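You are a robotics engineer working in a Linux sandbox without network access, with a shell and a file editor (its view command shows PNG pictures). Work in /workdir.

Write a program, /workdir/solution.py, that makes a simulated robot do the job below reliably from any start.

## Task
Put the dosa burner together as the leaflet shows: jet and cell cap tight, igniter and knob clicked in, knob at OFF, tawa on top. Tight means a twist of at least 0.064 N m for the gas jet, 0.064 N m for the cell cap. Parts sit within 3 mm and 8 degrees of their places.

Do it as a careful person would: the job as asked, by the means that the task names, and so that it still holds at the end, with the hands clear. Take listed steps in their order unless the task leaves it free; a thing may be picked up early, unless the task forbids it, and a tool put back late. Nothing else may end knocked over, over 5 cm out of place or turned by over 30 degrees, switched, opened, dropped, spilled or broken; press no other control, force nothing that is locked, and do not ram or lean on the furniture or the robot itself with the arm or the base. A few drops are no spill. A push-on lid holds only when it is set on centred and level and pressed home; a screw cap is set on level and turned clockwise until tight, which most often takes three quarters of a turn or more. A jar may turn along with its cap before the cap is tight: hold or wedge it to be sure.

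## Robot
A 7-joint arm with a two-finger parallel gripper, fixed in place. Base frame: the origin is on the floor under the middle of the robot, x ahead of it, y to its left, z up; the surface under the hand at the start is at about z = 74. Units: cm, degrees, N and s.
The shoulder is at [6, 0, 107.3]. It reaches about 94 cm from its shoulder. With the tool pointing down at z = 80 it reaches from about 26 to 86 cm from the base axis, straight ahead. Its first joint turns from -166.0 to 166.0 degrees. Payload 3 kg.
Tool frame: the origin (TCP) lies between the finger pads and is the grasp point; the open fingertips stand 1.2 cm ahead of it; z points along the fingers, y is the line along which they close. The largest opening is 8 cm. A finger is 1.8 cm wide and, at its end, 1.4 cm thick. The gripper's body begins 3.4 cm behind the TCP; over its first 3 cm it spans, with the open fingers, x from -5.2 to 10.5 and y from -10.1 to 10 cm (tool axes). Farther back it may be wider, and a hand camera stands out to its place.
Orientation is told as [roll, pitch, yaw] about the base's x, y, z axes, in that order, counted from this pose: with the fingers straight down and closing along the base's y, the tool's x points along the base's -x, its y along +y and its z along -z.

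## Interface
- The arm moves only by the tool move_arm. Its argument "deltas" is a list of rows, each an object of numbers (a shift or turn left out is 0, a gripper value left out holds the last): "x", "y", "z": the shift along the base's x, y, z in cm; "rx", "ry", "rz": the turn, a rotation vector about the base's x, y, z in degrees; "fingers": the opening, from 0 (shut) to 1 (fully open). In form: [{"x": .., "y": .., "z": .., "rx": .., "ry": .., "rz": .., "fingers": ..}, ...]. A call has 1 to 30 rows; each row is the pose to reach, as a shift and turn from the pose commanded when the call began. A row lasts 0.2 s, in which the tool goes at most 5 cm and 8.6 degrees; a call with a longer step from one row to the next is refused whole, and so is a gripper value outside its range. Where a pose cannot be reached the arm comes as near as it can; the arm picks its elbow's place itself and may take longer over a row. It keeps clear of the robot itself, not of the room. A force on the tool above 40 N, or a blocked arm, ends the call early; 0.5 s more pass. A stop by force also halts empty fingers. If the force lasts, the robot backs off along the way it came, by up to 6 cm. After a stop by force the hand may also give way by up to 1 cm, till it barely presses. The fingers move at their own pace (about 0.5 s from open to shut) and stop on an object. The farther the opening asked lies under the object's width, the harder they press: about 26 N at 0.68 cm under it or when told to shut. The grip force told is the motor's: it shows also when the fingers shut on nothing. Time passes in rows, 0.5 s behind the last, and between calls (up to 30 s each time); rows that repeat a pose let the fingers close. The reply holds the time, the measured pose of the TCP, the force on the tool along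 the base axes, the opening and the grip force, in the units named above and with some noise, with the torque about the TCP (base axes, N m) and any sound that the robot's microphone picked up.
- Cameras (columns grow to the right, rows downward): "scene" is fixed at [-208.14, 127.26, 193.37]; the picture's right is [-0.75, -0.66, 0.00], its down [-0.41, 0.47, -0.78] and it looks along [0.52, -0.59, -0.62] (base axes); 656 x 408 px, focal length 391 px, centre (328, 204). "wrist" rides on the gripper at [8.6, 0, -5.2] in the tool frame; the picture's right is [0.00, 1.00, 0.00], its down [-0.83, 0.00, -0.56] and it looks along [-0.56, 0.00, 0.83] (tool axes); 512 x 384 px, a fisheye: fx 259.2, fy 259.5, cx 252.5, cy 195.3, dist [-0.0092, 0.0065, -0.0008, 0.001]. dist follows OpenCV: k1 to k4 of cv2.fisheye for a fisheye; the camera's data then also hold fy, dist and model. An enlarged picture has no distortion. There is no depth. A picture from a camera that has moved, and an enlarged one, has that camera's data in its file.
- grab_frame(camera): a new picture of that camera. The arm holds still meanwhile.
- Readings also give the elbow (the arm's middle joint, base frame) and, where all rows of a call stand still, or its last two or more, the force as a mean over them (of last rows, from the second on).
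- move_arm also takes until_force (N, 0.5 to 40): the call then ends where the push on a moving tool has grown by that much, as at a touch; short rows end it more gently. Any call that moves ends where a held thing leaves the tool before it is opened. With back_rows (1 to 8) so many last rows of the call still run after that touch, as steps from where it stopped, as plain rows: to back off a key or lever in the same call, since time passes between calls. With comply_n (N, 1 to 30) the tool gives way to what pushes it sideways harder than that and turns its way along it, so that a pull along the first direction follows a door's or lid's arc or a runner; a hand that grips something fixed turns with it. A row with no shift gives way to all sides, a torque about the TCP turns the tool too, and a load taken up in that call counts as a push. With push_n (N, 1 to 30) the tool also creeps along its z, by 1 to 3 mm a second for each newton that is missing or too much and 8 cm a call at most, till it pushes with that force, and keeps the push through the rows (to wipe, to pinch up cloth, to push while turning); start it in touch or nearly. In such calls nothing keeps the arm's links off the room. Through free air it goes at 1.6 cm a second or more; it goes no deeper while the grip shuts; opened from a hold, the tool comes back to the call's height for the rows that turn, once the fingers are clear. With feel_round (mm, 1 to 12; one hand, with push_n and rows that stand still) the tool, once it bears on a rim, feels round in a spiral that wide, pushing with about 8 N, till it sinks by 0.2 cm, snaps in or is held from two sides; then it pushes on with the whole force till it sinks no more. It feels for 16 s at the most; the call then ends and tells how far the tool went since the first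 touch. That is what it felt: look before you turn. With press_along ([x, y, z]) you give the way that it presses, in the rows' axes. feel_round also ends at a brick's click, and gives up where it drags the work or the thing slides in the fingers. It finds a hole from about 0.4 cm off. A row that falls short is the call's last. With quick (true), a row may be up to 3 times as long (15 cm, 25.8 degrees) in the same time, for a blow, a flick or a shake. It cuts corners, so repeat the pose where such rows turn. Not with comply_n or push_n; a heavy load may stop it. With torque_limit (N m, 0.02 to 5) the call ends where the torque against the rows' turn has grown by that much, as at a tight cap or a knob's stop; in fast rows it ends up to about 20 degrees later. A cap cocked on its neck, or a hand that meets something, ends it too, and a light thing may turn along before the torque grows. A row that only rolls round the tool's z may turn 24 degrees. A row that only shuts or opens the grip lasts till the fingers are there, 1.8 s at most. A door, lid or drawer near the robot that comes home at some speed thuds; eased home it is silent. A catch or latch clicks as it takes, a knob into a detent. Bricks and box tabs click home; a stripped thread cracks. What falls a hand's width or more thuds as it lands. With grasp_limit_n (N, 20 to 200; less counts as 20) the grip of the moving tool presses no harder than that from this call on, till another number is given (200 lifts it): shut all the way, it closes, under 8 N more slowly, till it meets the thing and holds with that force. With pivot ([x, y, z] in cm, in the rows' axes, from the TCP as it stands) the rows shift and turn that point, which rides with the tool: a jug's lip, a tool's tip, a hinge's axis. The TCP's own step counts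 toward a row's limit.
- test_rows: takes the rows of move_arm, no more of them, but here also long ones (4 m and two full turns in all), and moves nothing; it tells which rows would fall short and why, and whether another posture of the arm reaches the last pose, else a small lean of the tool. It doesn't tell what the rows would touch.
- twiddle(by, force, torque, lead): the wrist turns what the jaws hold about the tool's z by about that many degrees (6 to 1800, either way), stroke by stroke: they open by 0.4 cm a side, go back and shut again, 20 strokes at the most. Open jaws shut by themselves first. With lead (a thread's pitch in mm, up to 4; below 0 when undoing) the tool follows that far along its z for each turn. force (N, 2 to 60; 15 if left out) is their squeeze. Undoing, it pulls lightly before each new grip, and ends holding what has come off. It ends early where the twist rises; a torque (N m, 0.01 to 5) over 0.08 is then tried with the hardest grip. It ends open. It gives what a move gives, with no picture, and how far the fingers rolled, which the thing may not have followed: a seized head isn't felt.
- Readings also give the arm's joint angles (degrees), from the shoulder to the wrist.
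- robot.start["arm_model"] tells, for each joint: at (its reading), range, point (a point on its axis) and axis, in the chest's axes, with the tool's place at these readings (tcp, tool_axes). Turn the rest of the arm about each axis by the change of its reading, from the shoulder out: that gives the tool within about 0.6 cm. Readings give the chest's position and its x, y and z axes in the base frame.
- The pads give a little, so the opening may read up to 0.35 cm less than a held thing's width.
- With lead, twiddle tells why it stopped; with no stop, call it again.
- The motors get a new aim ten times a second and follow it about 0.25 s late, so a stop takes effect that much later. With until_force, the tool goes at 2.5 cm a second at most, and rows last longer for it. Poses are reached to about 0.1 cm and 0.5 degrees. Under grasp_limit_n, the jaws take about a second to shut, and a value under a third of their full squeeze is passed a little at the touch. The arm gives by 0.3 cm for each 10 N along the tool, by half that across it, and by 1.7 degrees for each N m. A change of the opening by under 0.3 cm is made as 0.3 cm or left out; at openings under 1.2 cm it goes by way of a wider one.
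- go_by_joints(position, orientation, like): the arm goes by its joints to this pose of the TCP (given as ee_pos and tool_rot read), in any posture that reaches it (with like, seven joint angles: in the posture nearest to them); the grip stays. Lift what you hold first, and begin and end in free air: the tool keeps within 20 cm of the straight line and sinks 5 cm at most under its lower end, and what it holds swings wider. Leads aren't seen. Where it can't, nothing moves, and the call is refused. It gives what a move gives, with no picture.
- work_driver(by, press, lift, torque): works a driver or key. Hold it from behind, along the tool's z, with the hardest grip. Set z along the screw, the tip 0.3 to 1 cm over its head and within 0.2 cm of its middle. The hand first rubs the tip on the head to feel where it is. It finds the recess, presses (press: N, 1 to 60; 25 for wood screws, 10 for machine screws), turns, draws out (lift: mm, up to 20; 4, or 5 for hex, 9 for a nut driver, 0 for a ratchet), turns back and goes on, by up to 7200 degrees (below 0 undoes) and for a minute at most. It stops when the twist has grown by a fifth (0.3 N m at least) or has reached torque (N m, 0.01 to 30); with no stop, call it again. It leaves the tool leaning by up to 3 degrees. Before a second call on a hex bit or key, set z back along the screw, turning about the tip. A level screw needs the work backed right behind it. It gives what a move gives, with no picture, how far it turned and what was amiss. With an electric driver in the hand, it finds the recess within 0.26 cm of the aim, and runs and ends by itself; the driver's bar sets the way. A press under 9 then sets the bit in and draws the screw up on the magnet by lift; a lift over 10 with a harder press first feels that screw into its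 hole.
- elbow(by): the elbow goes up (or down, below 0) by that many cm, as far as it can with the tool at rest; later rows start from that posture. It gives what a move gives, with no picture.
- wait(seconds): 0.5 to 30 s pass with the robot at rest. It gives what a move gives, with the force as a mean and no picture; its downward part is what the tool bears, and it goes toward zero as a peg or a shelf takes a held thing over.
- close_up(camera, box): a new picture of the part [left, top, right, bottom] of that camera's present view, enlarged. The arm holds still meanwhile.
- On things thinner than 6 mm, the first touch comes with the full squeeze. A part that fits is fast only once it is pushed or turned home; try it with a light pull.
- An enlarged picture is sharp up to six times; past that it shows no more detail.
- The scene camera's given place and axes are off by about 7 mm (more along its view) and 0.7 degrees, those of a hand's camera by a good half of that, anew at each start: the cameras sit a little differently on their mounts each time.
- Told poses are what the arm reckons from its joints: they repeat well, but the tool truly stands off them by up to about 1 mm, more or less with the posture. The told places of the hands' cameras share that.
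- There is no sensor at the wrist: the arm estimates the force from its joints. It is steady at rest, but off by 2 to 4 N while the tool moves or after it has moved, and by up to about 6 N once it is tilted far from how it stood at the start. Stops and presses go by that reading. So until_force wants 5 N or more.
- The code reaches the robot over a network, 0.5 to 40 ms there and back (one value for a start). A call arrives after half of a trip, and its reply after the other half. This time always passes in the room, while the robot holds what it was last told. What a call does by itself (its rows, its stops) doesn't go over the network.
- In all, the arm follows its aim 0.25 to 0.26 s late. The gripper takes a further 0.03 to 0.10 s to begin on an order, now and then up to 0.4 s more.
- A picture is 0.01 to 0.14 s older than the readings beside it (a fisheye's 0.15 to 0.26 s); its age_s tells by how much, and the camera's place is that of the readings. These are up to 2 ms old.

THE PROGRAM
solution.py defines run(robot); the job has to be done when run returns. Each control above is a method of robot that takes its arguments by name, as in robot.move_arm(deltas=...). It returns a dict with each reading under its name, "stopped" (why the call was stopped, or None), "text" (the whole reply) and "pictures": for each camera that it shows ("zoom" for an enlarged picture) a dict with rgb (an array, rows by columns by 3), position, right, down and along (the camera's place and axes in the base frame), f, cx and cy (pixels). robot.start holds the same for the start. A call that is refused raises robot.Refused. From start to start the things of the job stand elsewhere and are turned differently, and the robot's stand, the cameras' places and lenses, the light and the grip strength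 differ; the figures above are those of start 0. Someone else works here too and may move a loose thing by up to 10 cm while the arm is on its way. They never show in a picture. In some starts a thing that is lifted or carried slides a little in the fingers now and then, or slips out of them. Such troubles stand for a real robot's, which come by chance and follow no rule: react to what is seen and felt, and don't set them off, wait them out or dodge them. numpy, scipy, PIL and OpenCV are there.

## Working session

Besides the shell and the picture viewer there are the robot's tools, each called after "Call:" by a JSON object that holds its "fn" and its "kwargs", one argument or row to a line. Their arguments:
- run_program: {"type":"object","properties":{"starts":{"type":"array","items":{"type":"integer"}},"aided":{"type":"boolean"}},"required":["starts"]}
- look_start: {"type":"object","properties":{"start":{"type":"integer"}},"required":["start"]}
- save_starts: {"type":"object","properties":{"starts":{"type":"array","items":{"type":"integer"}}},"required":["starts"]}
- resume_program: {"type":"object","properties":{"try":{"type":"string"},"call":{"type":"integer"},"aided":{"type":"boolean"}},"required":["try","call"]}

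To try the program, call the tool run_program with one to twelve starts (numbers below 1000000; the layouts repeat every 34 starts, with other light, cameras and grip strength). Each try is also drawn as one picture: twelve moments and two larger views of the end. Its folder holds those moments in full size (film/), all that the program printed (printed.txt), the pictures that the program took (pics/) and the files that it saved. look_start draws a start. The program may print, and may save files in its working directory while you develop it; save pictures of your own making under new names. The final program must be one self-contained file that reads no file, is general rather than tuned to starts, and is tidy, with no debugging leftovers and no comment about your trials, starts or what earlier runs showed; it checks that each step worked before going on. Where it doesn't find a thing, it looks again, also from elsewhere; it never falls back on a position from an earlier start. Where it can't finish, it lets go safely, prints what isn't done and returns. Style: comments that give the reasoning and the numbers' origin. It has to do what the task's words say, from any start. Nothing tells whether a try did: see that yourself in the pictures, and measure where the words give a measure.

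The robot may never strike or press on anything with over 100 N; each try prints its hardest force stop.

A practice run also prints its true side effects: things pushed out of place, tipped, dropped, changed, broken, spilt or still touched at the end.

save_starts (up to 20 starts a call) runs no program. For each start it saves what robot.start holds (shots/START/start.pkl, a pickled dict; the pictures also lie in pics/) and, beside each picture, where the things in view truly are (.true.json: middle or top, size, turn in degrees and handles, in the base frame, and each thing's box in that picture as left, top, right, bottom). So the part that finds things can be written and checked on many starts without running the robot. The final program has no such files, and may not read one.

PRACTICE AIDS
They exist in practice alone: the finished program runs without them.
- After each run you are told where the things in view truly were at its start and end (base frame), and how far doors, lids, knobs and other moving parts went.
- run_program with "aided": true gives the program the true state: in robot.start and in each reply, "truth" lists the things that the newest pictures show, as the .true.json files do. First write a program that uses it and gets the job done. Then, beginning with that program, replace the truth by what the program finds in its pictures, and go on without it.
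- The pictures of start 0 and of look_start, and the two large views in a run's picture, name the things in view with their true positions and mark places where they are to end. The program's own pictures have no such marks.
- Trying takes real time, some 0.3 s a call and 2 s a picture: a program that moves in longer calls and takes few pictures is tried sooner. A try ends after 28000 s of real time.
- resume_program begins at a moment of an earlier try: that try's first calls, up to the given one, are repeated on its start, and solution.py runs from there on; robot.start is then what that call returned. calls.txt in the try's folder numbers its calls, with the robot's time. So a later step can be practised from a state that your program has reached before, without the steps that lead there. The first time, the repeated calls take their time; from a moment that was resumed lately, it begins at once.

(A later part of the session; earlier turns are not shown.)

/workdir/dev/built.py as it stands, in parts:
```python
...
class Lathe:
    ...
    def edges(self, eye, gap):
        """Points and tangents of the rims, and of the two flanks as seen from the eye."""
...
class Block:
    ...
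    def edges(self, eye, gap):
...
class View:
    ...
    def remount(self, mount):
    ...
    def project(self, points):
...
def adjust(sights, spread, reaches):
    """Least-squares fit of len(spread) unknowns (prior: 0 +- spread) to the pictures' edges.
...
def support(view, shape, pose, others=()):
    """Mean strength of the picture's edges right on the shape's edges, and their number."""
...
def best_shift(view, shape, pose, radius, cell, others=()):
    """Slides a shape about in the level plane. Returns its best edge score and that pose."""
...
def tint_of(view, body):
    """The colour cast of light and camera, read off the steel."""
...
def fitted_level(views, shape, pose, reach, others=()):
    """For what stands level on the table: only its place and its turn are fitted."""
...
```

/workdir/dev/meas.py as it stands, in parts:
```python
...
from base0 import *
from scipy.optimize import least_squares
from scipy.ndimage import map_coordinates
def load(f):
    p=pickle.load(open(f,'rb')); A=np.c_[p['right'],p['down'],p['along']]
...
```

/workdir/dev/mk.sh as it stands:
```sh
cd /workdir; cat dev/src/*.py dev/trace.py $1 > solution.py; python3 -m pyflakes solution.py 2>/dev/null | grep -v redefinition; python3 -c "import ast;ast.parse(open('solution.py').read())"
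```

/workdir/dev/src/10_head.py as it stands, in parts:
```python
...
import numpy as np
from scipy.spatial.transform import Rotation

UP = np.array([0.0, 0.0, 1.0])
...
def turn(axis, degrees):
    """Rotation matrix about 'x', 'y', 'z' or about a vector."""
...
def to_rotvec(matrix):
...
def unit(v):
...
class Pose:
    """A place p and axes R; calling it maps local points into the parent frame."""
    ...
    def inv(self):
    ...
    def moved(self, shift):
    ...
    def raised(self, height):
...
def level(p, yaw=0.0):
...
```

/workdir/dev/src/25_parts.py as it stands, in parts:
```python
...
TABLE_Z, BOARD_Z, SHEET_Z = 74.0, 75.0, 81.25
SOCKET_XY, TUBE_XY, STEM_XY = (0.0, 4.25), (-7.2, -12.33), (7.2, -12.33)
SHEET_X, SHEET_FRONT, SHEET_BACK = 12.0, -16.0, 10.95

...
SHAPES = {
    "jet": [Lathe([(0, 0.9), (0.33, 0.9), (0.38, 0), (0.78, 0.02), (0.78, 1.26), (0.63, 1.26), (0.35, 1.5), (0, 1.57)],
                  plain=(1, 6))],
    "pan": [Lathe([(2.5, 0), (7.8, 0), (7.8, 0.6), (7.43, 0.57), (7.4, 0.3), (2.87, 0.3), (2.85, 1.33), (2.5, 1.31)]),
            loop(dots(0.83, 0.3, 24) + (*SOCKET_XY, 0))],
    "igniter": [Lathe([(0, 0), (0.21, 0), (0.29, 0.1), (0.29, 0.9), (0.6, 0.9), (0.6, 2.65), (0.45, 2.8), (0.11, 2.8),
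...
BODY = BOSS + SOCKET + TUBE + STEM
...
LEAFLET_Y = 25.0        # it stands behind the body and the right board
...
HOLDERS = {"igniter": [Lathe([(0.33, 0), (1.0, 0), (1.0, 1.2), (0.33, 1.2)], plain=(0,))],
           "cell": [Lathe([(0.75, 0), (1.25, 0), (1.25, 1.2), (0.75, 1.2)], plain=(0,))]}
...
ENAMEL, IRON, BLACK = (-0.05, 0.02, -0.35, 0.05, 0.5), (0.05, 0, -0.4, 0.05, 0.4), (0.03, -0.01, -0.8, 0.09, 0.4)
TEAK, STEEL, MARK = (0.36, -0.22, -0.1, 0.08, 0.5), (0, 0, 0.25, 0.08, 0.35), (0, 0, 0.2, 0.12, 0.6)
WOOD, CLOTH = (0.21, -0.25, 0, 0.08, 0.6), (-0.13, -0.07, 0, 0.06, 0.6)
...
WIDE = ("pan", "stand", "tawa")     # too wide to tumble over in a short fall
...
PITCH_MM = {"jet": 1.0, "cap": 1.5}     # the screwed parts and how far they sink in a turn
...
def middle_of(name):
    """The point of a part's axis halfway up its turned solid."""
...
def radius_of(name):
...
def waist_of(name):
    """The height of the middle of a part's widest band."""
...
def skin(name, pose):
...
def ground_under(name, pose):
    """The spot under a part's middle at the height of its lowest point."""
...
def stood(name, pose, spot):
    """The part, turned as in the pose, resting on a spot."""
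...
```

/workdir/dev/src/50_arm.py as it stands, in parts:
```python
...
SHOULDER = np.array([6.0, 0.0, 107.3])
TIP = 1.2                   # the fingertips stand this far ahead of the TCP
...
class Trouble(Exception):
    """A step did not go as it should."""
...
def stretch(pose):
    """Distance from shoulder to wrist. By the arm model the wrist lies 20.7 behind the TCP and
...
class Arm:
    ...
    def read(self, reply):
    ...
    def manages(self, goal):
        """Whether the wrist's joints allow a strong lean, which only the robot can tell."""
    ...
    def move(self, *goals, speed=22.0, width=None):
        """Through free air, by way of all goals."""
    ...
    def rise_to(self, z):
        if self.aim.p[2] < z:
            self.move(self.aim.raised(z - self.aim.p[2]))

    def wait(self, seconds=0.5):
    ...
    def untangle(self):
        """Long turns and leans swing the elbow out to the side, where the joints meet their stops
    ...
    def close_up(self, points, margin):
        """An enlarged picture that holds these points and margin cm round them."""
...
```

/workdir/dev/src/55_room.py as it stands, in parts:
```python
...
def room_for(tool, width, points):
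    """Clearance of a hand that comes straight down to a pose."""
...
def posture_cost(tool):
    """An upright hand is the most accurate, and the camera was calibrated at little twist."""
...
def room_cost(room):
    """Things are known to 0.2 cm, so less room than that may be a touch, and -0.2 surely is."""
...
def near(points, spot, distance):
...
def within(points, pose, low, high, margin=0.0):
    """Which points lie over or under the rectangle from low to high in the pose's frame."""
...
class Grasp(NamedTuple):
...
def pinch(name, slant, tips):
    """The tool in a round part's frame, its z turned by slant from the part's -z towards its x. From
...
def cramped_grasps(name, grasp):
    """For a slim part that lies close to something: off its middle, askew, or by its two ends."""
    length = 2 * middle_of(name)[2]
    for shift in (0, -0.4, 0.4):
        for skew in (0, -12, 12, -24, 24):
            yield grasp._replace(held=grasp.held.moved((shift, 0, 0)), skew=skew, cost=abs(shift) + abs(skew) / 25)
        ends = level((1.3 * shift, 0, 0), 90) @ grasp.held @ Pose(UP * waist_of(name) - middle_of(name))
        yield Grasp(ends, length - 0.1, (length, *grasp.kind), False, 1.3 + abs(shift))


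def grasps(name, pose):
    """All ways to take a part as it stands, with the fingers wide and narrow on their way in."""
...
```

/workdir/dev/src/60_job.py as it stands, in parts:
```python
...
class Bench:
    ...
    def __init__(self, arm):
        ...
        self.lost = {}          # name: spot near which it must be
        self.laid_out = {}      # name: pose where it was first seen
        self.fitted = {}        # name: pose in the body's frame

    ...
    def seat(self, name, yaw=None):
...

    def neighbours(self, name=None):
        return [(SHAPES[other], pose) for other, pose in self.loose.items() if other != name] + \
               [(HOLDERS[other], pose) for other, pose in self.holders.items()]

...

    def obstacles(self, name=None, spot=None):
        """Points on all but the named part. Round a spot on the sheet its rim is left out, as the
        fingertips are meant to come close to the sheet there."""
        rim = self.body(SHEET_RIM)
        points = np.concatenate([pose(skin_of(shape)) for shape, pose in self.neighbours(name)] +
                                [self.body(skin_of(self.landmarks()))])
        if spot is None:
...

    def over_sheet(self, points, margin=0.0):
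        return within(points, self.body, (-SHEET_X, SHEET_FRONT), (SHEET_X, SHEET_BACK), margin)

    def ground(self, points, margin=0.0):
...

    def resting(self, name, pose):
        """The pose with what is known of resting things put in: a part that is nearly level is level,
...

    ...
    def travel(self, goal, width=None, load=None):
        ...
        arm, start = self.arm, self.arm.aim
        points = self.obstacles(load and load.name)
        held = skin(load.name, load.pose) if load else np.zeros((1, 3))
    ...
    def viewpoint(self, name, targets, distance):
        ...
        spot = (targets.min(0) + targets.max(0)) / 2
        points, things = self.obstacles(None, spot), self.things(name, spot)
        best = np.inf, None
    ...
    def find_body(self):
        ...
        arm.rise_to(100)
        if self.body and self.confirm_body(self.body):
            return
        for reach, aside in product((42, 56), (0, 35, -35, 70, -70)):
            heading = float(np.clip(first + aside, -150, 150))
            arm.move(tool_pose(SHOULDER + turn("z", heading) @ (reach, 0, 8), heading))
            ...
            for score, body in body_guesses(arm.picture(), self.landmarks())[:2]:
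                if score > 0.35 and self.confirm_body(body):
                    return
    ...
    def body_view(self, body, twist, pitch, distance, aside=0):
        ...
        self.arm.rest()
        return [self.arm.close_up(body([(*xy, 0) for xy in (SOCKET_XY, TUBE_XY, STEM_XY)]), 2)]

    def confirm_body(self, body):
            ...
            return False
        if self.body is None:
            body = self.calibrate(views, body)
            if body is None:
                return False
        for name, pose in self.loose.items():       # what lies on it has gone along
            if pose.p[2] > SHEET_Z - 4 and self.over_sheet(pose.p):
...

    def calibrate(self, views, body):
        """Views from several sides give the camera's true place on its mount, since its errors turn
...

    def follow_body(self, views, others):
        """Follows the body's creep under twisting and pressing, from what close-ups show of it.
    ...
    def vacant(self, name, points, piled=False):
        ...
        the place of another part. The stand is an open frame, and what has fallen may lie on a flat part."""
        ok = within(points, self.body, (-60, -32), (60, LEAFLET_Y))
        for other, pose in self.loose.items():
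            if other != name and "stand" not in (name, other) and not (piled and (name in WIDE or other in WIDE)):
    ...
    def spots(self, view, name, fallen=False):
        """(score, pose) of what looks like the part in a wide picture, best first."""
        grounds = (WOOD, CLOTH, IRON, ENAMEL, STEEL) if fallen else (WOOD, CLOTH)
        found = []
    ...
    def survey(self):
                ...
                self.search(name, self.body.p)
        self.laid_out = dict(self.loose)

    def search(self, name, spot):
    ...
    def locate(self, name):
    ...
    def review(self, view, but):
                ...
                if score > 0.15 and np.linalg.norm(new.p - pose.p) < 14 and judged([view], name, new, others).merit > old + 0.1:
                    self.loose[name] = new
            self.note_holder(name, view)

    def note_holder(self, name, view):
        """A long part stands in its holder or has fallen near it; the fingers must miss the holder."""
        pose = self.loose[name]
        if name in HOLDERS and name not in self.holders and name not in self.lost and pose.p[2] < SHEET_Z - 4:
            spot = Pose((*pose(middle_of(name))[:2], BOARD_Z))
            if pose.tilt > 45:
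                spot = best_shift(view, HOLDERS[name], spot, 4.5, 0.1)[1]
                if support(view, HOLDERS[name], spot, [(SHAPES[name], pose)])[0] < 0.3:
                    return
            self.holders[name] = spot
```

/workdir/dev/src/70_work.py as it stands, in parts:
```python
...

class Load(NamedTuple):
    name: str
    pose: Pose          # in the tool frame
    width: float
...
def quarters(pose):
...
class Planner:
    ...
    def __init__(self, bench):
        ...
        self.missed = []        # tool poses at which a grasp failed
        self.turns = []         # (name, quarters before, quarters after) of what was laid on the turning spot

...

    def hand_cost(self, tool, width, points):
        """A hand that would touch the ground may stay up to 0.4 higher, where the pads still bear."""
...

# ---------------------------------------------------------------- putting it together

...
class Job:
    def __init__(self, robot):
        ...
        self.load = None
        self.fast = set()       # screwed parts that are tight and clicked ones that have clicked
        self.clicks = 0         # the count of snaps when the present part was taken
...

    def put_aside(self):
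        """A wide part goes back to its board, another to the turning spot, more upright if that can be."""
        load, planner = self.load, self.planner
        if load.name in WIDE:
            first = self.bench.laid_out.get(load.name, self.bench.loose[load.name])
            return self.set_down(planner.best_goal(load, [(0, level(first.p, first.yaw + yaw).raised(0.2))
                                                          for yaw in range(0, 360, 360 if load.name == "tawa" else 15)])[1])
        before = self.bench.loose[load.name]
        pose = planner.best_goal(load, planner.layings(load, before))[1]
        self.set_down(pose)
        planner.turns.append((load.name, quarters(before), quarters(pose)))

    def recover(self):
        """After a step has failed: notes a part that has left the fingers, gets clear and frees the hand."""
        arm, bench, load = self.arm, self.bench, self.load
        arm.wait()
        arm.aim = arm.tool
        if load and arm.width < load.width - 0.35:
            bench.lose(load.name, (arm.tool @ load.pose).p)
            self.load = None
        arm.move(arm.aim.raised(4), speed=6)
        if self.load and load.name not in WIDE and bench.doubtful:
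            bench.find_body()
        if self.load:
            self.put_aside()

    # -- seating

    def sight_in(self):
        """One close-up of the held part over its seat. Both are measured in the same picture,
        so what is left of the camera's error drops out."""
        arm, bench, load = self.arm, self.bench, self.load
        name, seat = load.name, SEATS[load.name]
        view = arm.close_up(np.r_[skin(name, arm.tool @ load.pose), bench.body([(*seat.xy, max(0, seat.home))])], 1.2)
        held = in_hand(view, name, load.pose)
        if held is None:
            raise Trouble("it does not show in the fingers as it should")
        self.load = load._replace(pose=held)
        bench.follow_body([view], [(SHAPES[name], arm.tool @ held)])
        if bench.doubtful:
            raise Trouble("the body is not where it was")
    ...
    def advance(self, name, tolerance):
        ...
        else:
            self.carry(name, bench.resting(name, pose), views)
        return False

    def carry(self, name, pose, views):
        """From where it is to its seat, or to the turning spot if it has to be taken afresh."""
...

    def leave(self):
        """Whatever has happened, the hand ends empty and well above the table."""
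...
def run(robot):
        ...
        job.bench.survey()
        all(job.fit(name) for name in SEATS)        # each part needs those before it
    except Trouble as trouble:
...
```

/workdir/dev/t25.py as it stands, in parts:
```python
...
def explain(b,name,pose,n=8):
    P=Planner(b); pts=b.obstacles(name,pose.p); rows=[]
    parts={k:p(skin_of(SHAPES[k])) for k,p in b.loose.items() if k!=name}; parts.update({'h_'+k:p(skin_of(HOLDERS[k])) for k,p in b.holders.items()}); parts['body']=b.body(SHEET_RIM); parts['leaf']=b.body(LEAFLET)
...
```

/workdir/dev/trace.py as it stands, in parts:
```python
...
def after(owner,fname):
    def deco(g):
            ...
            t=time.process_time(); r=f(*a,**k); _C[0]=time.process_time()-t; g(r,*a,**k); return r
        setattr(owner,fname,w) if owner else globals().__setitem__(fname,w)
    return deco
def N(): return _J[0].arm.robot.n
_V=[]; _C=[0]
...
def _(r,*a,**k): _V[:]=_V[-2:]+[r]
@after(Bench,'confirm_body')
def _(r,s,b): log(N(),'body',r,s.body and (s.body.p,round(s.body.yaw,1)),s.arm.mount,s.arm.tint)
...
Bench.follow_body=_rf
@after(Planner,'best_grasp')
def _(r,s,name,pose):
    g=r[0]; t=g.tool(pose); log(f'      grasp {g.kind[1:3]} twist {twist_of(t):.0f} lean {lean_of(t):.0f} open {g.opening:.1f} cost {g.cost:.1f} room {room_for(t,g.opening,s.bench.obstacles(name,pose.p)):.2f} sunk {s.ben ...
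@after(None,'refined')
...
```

View /workdir/dev/m.png

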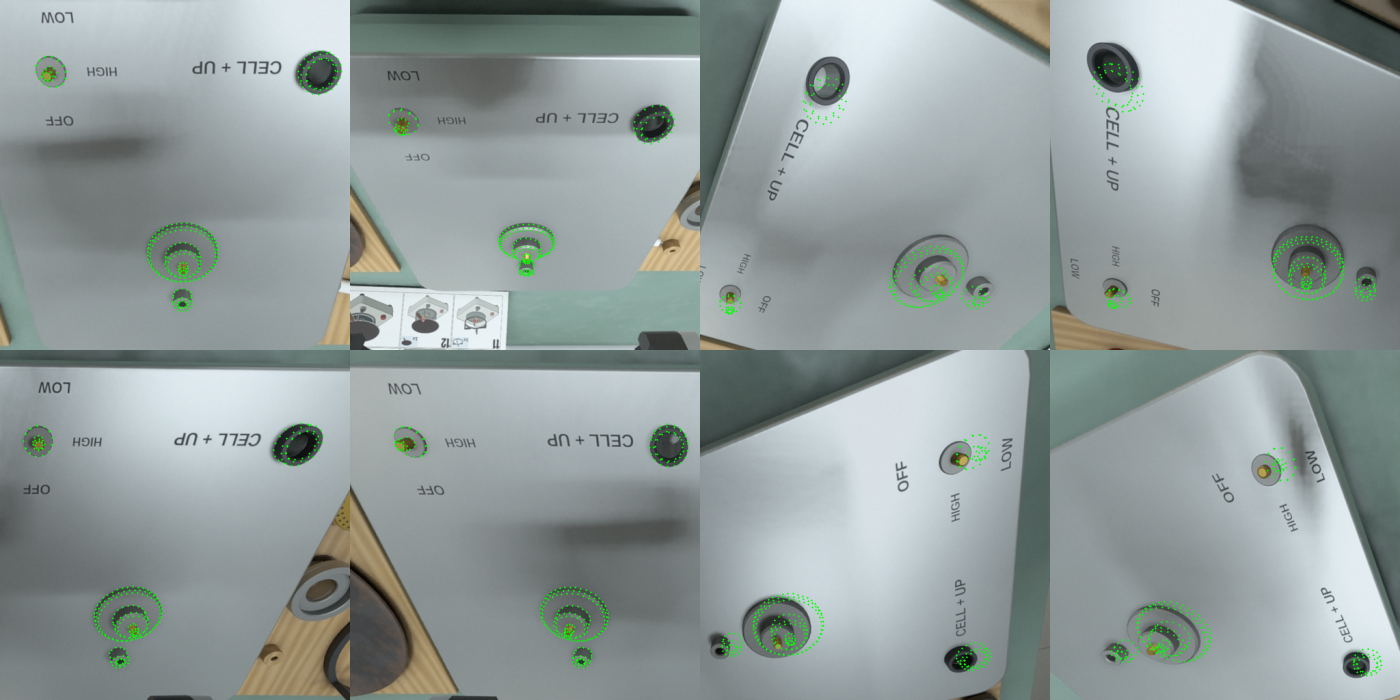

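```bash
cd /workdir && cp -r dev/src dev/old/src_030 && python3 - <<'EOF'
def sub(p,*pairs):
    s=open(p).read()
    for a,b in pairs:
        assert s.count(a)==1,(p,s.count(a),a[:70])
        s=s.replace(a,b)
    open(p,'w').write(s)

sub('dev/src/10_head.py',('from scipy.spatial.transform','from scipy.optimize import least_squares\nfrom scipy.spatial import cKDTree\nfrom scipy.spatial.transform'))

sub('dev/src/50_arm.py',('''        if self.aim.p[2] < z:
            self.move(self.aim.raised(z - self.aim.p[2]))
''','''        """Straight up, and as much towards the shoulder as a stretched arm needs for that."""
        if self.aim.p[2] < z:
            goal = self.aim.raised(z - self.aim.p[2])
            self.move(goal.moved(unit((SHOULDER - goal.p) * (1, 1, 0)) * 1.2 * max(0, stretch(goal) - 70.5)))
'''))

sub('dev/src/55_room.py',('''    """For a slim part that lies close to something: off its middle, askew, or by its two ends."""
    length = 2 * middle_of(name)[2]
    for shift in (0, -0.4, 0.4):
        for skew in (0, -12, 12, -24, 24):
            yield grasp._replace(held=grasp.held.moved((shift, 0, 0)), skew=skew, cost=abs(shift) + abs(skew) / 25)
        ends = level((1.3 * shift, 0, 0), 90) @ grasp.held @ Pose(UP * waist_of(name) - middle_of(name))
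        yield Grasp(ends, length - 0.1, (length, *grasp.kind), False, 1.3 + abs(shift))
''','''    """For a slim part that lies close to something or far away: off its middle, askew, or by its two
    ends, which lets the hand lean across it."""
    length, axis = 2 * middle_of(name)[2], grasp.held(UP * waist_of(name))
    ends = level((0, 0, 0), 90) @ Pose(-axis) @ grasp.held @ Pose(UP * waist_of(name) - middle_of(name))
    for shift in (0, -0.4, 0.4):
        for skew in (0, -12, 12, -24, 24):
            yield grasp._replace(held=grasp.held.moved((shift, 0, 0)), skew=skew, cost=abs(shift) + abs(skew) / 25)
        for lean in range(-45, 46, 15):
            # As in pinch(), the pads' lowest corner stays 0.1 above what the part lies on.
            s, c = np.sin(np.radians(lean)), np.cos(np.radians(lean))
            x = 1.3 * shift - 0.5 * s
            depth = TIP - (radius_of(name) - 0.1 - 0.9 * abs(s) - x * s) / c
            if depth < TIP - 0.1:
                yield Grasp(Pose((x, 0, depth), turn("y", lean)) @ ends, length - 0.1, (length, lean, grasp.kind[2]),
                            False, 1.3 + abs(shift))
'''))

sub('dev/src/60_job.py',
('''        self.laid_out = {}      # name: pose where it was first seen
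''',''),
('''        self.laid_out = dict(self.loose)
''',''),
('''    def neighbours(self, name=None):
        return [(SHAPES[other], pose) for other, pose in self.loose.items() if other != name] + \\''','''    def neighbours(self, *but):
        return [(SHAPES[other], pose) for other, pose in self.loose.items() if other not in but] + \\'''),
('''    def obstacles(self, name=None, spot=None):
        """Points on all but the named part. Round''','''    def obstacles(self, spot=None, *but):
        """Points on all but the named parts. Round'''),
('in self.neighbours(name)] +\n                                [self.body','in self.neighbours(*but)] +\n                                [self.body'),
('self.obstacles(load and load.name)','self.obstacles(None, load and load.name)'),
('self.obstacles(None, spot), self.things','self.obstacles(spot), self.things'),
('''        if self.body and self.confirm_body(self.body):
            return
''','''        if self.body and self.confirm_body(self.body):
            return
        confirm = self.confirm_body if self.body else self.calibrate
'''),
('if score > 0.35 and self.confirm_body(body):','if score > 0.35 and confirm(body):'),
('self.arm.close_up(body([(*xy, 0) for xy in (SOCKET_XY, TUBE_XY, STEM_XY)]), 2)]','self.arm.close_up(body(MARKS), 2.5)]'),
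('''        if self.body is None:
            body = self.calibrate(views, body)
            if body is None:
                return False
''',''),
)
s=open('dev/src/60_job.py').read()
a=s.index('    def calibrate('); b=s.index('    def follow_body(')
s=s[:a]+'''    def calibrate(self, body):
        """Views from several sides give the camera's true place on its mount, since its errors turn
        with the hand and the body's do not. Only sidesteps tell a twisted camera from a turned body.
        True if the views agree."""
        views = self.body_view(body, 0, -25, 31) + self.body_view(body, 0, 20, 24)
        for twist, aside in product((-70, 0, 70, 140), (-8, 8)):
            views += self.body_view(body, twist, 0, 24, aside)
        if len(views) < 5:
            return False

        def sights(x):
            for view in views:
                view.remount(x[3:])
            return [(view, BODY, level(body.p + (x[0], x[1], 0), body.yaw + x[2]), ()) for view in views]

        # First each view finds the body by itself, then all edges are fitted together.
        spread = np.array([1, 1, 2, 0.5, 0.5, 0.5, 0.5, 0.5, 0.9])      # the mount's, from the robot's description
        seen = [view.project(fitted_level([view], BODY, best_shift(view, BODY, body, 3.5, 0.2)[1], 0.6)(MARKS))
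                for view in views]
        x = least_squares(lambda x: np.r_[x / spread, np.ravel([view.project(pose(MARKS)) - uv for
                                                                (view, _, pose, _), uv in zip(sights(x), seen)]) / 2],
                          np.zeros(9), loss="soft_l1").x
        x = x + adjust(lambda step: sights(x + step), spread, np.repeat((0.6, 0.4, 0.3, 0.2, 0.1, 0.06), 2))
        if np.median([support(*sight)[0] for sight in sights(x)]) < 0.35:
            return False
        self.body, self.doubtful = sights(x)[0][2], False
        self.arm.mount, self.arm.tint = x[3:], np.median([tint_of(view, self.body) for view in views], axis=0)
        return True

'''+s[b:]
a=s.index('    def note_holder(')
s=s[:a]+'''    def note_holder(self, name, view):
        """A long part stands in its holder or has fallen near it; the fingers must miss the holder."""
        pose = self.loose[name]
        if name in HOLDERS and name not in self.holders and abs(ground_under(name, pose)[2] - BOARD_Z) < 0.6:
            spot = Pose((*pose(middle_of(name))[:2], BOARD_Z))
            if pose.tilt > 45:
                spot = best_shift(view, HOLDERS[name], spot, 6.5, 0.1)[1]
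                if support(view, HOLDERS[name], spot, [(SHAPES[name], pose)])[0] < 0.3:
                    return
            self.holders[name] = spot
'''
open('dev/src/60_job.py','w').write(s)
sub('dev/src/60_job.py',
('''                    self.loose[name] = new
            self.note_holder(name, view)
''','''                    self.loose[name] = new
'''),
('''        ok = within(points, self.body, (-60, -32), (60, LEAFLET_Y))
''','''        ok = within(points, self.body, (-60, -32), (60, LEAFLET_Y - 2))
'''),
('(WOOD, CLOTH, IRON, ENAMEL, STEEL) if fallen','(WOOD, CLOTH, IRON, ENAMEL) if fallen'),
('''    def resting(self, name, pose):''','''    def on_the_brink(self, name, pose):
        """Whether a part lies on its side within 1.5 cm of its board's edge."""
        spot = ground_under(name, pose)
        return abs(pose.tilt - 90) < 15 and abs(spot[2] - BOARD_Z) < 0.5 and self.ground(spot, -1.5) < BOARD_Z

    def resting(self, name, pose):'''))
sub('dev/src/25_parts.py',('''SHEET_X, SHEET_FRONT''' +''', SHEET_BACK = ''','''MARKS = np.array([(*xy, 0) for xy in (SOCKET_XY, TUBE_XY, STEM_XY)])
SHEET_X, SHEET_FRONT, SHEET_BACK = '''))

s=open('dev/src/70_work.py').read()
a=s.index('    def hand_cost('); b=s.index('# ---------------------------------------------------------------- putting it together')
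s=s[:a]+'''    def parkings(self, name, now, blocked=None):
        """The roomiest places on the boards for a part as it rests, if possible a hand's half
        length from the part that it blocks. They keep 5 cm from the edges."""
        flat = now if quarters(now) else level(now.p, now.yaw)
        spots = np.array([board((x, y, 0)) for board, half in self.bench.boards
                          for x in np.arange(5 - half[0], half[0] - 5, 1.5)
                          for y in np.arange(5 - half[1], half[1] - 5, 1.5)])
        outline = (skin(name, flat) - ground_under(name, flat))[::9, :2]
        things = cKDTree(self.bench.obstacles(None, name)[:, :2])
        space = np.minimum(things.query(spots[:, None, :2] + outline)[0].min(1),
                           things.query(spots[:, :2])[0] - radius_of(name))
        ease = np.minimum(space, 10)
        if blocked is not None:
            ease = np.minimum(ease, np.linalg.norm(spots[:, None, :2] + outline - blocked[:2], axis=-1).min(1) - 8)
        costs = np.linalg.norm(spots - now.p, axis=1) / 40 - ease / 3
        return [(costs[i], stood(name, level((0, 0, 0), yaw) @ flat, spots[i]))
                for i in [i for i in np.argsort(costs) if space[i] > 0.8][:6]
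                for yaw in range(0, 360, 360 if name == "tawa" else 15)]

    def on_spot(self, name):
        """Another part that takes up the turning spot, or None."""
        return next((other for other, pose in self.bench.loose.items()
                     if other != name and len(near(skin(other, pose), self.bench.body(TURNING_SPOT), 3.5))), None)

    def hand_cost(self, tool, width, points):
        """A hand that would touch the ground may stay up to 0.4 higher, where the pads still bear."""
        sunk = self.bench.sunk(tool, width)
        return 2 * sunk + room_cost(room_for(tool.raised(sunk), width, points)) if sunk < 0.4 else np.inf

    def best_goal(self, load, goals):
        """The cost and the pose of the goal that suits the hand best."""
        options = [(cost + posture_cost(pose @ load.pose.inv()), pose) for cost, pose in goals]
        best, points = (np.inf, None), {}
        for cost, pose in sorted(options, key=lambda option: option[0]):
            if cost < best[0]:
                tool, place = pose @ load.pose.inv(), tuple(np.round(pose.p / 4))
                if place not in points:
                    points[place] = self.bench.obstacles(pose.p, load.name)
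                cost += self.hand_cost(tool, load.width + 0.9, points[place])
                if cost < best[0] and self.arm.manages(tool):
                    best = cost, pose
        return best

    def best_grasp(self, name, pose, way_on, without=None):
        """The cost, the grasp that costs least here and on its way on together, and whether that way
        leads to the seat. way_on(load, seats) gives the last two for a kind of grasp."""
        points = self.bench.obstacles(pose.p, name, without)
        options = [(grasp.cost + posture_cost(grasp.tool(pose)), grasp) for grasp in grasps(name, pose)]
        best, onward = (np.inf, None, None), {}
        for cost, grasp in sorted(options, key=lambda option: option[0]):
            if cost + onward.get(grasp.kind, (0,))[0] >= best[0]:
                continue
            tool = grasp.tool(pose)
            cost += self.hand_cost(tool, grasp.opening, points)
            cost += 1.5 * sum(np.linalg.norm(tool.p - other.p) < 1 and np.linalg.norm(to_rotvec(tool.R @ other.R.T)) < 20
                              for other in self.missed if not without)
            if cost < best[0] and grasp.kind not in onward:
                onward[grasp.kind] = way_on(Load(name, grasp.held, grasp.width), grasp.seats)
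            if cost < best[0] and cost + onward[grasp.kind][0] < best[0] and self.arm.manages(tool):
                best = cost + onward[grasp.kind][0], grasp, onward[grasp.kind][1]
        return best

    def plan(self, name, pose, due):
        """The grasp, whether it leads to the seat, and another part that is better moved first, or None."""
        def way_on(load, seats):
            straight = self.best_goal(load, self.seatings(load))[0] if seats and due else np.inf
            if straight < DETOUR or name in WIDE:
                return straight, True
            detour = self.best_goal(load, self.layings(load, pose))[0]
            return min(straight, detour), straight < detour

        cost, grasp, to_seat = self.best_grasp(name, pose, way_on)
        blocker = self.on_spot(name) if grasp and not to_seat else None
        for other, at in self.bench.loose.items() if cost > CLEARING else ():
            if other != name and len(near(skin(other, at), pose.p, 14)):
                cleared = self.best_grasp(name, pose, way_on, other)[0] + CLEARING * (1 + self.cleared.count(other))
                if cleared < cost:
                    cost, blocker = cleared, other
        if not grasp and not blocker:
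            raise Trouble("the hand cannot get at it")
        return grasp, to_seat, blocker


'''+s[b:]
a=s.index('    def put_aside('); b=s.index('    # -- seating')
s=s[:a]+'''    def put_aside(self):
        """To the turning spot, more upright if that can be; a wide part goes back to a board."""
        load, planner = self.load, self.planner
        before = self.bench.loose[load.name]
        if load.name in WIDE or planner.on_spot(load.name):
            return self.set_down(planner.best_goal(load, planner.parkings(load.name, before))[1])
        pose = planner.best_goal(load, planner.layings(load, before))[1]
        self.set_down(pose)
        planner.turns.append((load.name, quarters(before), quarters(pose)))

    def clear_away(self, name, blocked):
        """Moves a part that is in the hand's way to the spot blocked."""
        bench, planner = self.bench, self.planner
        planner.cleared.append(name)
        pose, views = bench.locate(name)
        pose = bench.resting(name, pose)
        goals = planner.parkings(name, pose, blocked)
        grasp = planner.best_grasp(name, pose, lambda load, _: (planner.best_goal(load, goals)[0] + 4, False))[1]
        if not grasp:
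            raise Trouble(f"the {name} is in the way and cannot be moved")
        self.pick(name, pose, views, grasp)
        self.set_down(planner.best_goal(self.load, goals)[1])

    def recover(self):
        """After a step has failed: gets clear, and frees the hand or finds what has left it."""
        arm, bench, load = self.arm, self.bench, self.load
        arm.wait()
        arm.aim = arm.tool
        if load and arm.width < load.width - 0.35:
            bench.lose(load.name, (arm.tool @ load.pose).p)
            self.load = None
        arm.rise_to(min(arm.aim.p[2] + 4, 100))
        if self.load:
            if load.name not in WIDE and bench.doubtful:
                bench.find_body()
            self.put_aside()
        elif load:
            bench.search(load.name, bench.lost[load.name])

'''+s[b:]
a=s.index('    def carry('); b=s.index('    def leave(')
s=s[:a]+'''    def carry(self, name, pose, views, due=True):
        """From where it is to its seat, or to the turning spot if it has to be taken afresh or is not due."""
        pose = self.bench.resting(name, pose)
        grasp, to_seat, blocker = self.planner.plan(name, pose, due)
        if blocker:
            return self.clear_away(blocker, pose.p)
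        self.pick(name, pose, views, grasp)
        if not to_seat:
            return self.put_aside()
        self.insert()
        if name in PITCH_MM:
            return self.tighten(name)
        self.release()
        self.bench.loose[name] = self.bench.seat(name, self.bench.loose[name].yaw)

    def secure(self, name):
        """A part that lies on its board's brink rolls off at the first jolt, perhaps to where no finger
        reaches. It waits on the turning spot instead. True once it is safe."""
        pose, views = self.bench.locate(name)
        if not self.bench.on_the_brink(name, pose):
            return True
        self.carry(name, pose, views, due=False)
        return False

    def persist(self, name, step, goes):
        """Repeats step(go) till it tells of success, and tidies up after each mishap."""
        for go in range(goes):
            try:
                if self.failed:
                    self.recover()
                self.arm.untangle()
                if self.bench.doubtful:
                    self.bench.find_body()
                self.failed = False
                if step(go):
                    return True
            except Trouble as trouble:
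                print(f"{name}: {trouble}")
                self.failed = True
                if isinstance(trouble, Missing):
                    break
        return False

    def fit(self, name):
        """One step of the leaflet. A part on its head takes five goes, which leaves room for mishaps."""
        return self.persist(name, lambda go: self.advance(name, CAREFUL if go < 5 else ASKED), 16)

'''+s[b:]
open('dev/src/70_work.py','w').write(s)
sub('dev/src/70_work.py',
('''

class Load(''','''
CLEARING = 2.5                  # the cost of moving another part out of the way first


class Load('''.replace('\nCLEARING','CLEARING',1)),
('''        self.turns = []   ''','''        self.cleared = []       # the parts that were moved out of the way
        self.turns = []   '''),
('''        self.fast = set()  ''','''        self.failed = False     # the last step went wrong
        self.fast = set()  '''),
('self.carry(name, bench.resting(name, pose), views)','self.carry(name, pose, views)'),
('''        all(job.fit(name)''','''        job.persist("igniter", lambda _: job.secure("igniter"), 4)
        all(job.fit(name)'''),
)
sub('dev/trace.py',
("@after(Bench,'confirm_body')","@after(Bench,'calibrate')\n@after(Bench,'confirm_body')"),
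("        setattr(owner,fname,w) if owner else globals().__setitem__(fname,w)\n","        setattr(owner,fname,w) if owner else globals().__setitem__(fname,w)\n        return g\n"),
('''@after(Planner,'best_grasp')
def _(r,s,name,pose):
    g=r[0]; t=g.tool(pose); log(''','''@after(Job,'clear_away')
def _(r,s,name,bl): log(N(),'CLEARED',name,rel(s.bench.loose[name]))
@after(Planner,'plan')
def _(r,s,name,pose,due):
    if r[2]: return log('      blocker',r[2],f'cpu {_C[0]:.0f}')
    g=r[0]; t=g.tool(pose); log('''),
("s.bench.obstacles(name,pose.p)","s.bench.obstacles(pose.p,name)"),("{g.kind[1:3]}","{g.kind[0]:.1f} {g.kind[1:3]} skew {g.skew}"))
EOF
grep -n "CLEARING =" -B3 -A3 dev/src/70_work.py; bash dev/mk.sh; sed -i 's/b.obstacles(name,pose.p)/b.obstacles(pose.p,name)/g' dev/t25.py dev/t18.py
```

```text
4-
5-TURNING_SPOT = (0, -12.3, 0)    # on the sheet's front edge, where the camera can hang lower than the sheet
6-DETOUR = 2.0                    # the cost of laying a part there and taking it afresh
7:CLEARING = 2.5                  # the cost of moving another part out of the way first
8-
9-
10-class Load(NamedTuple):
```

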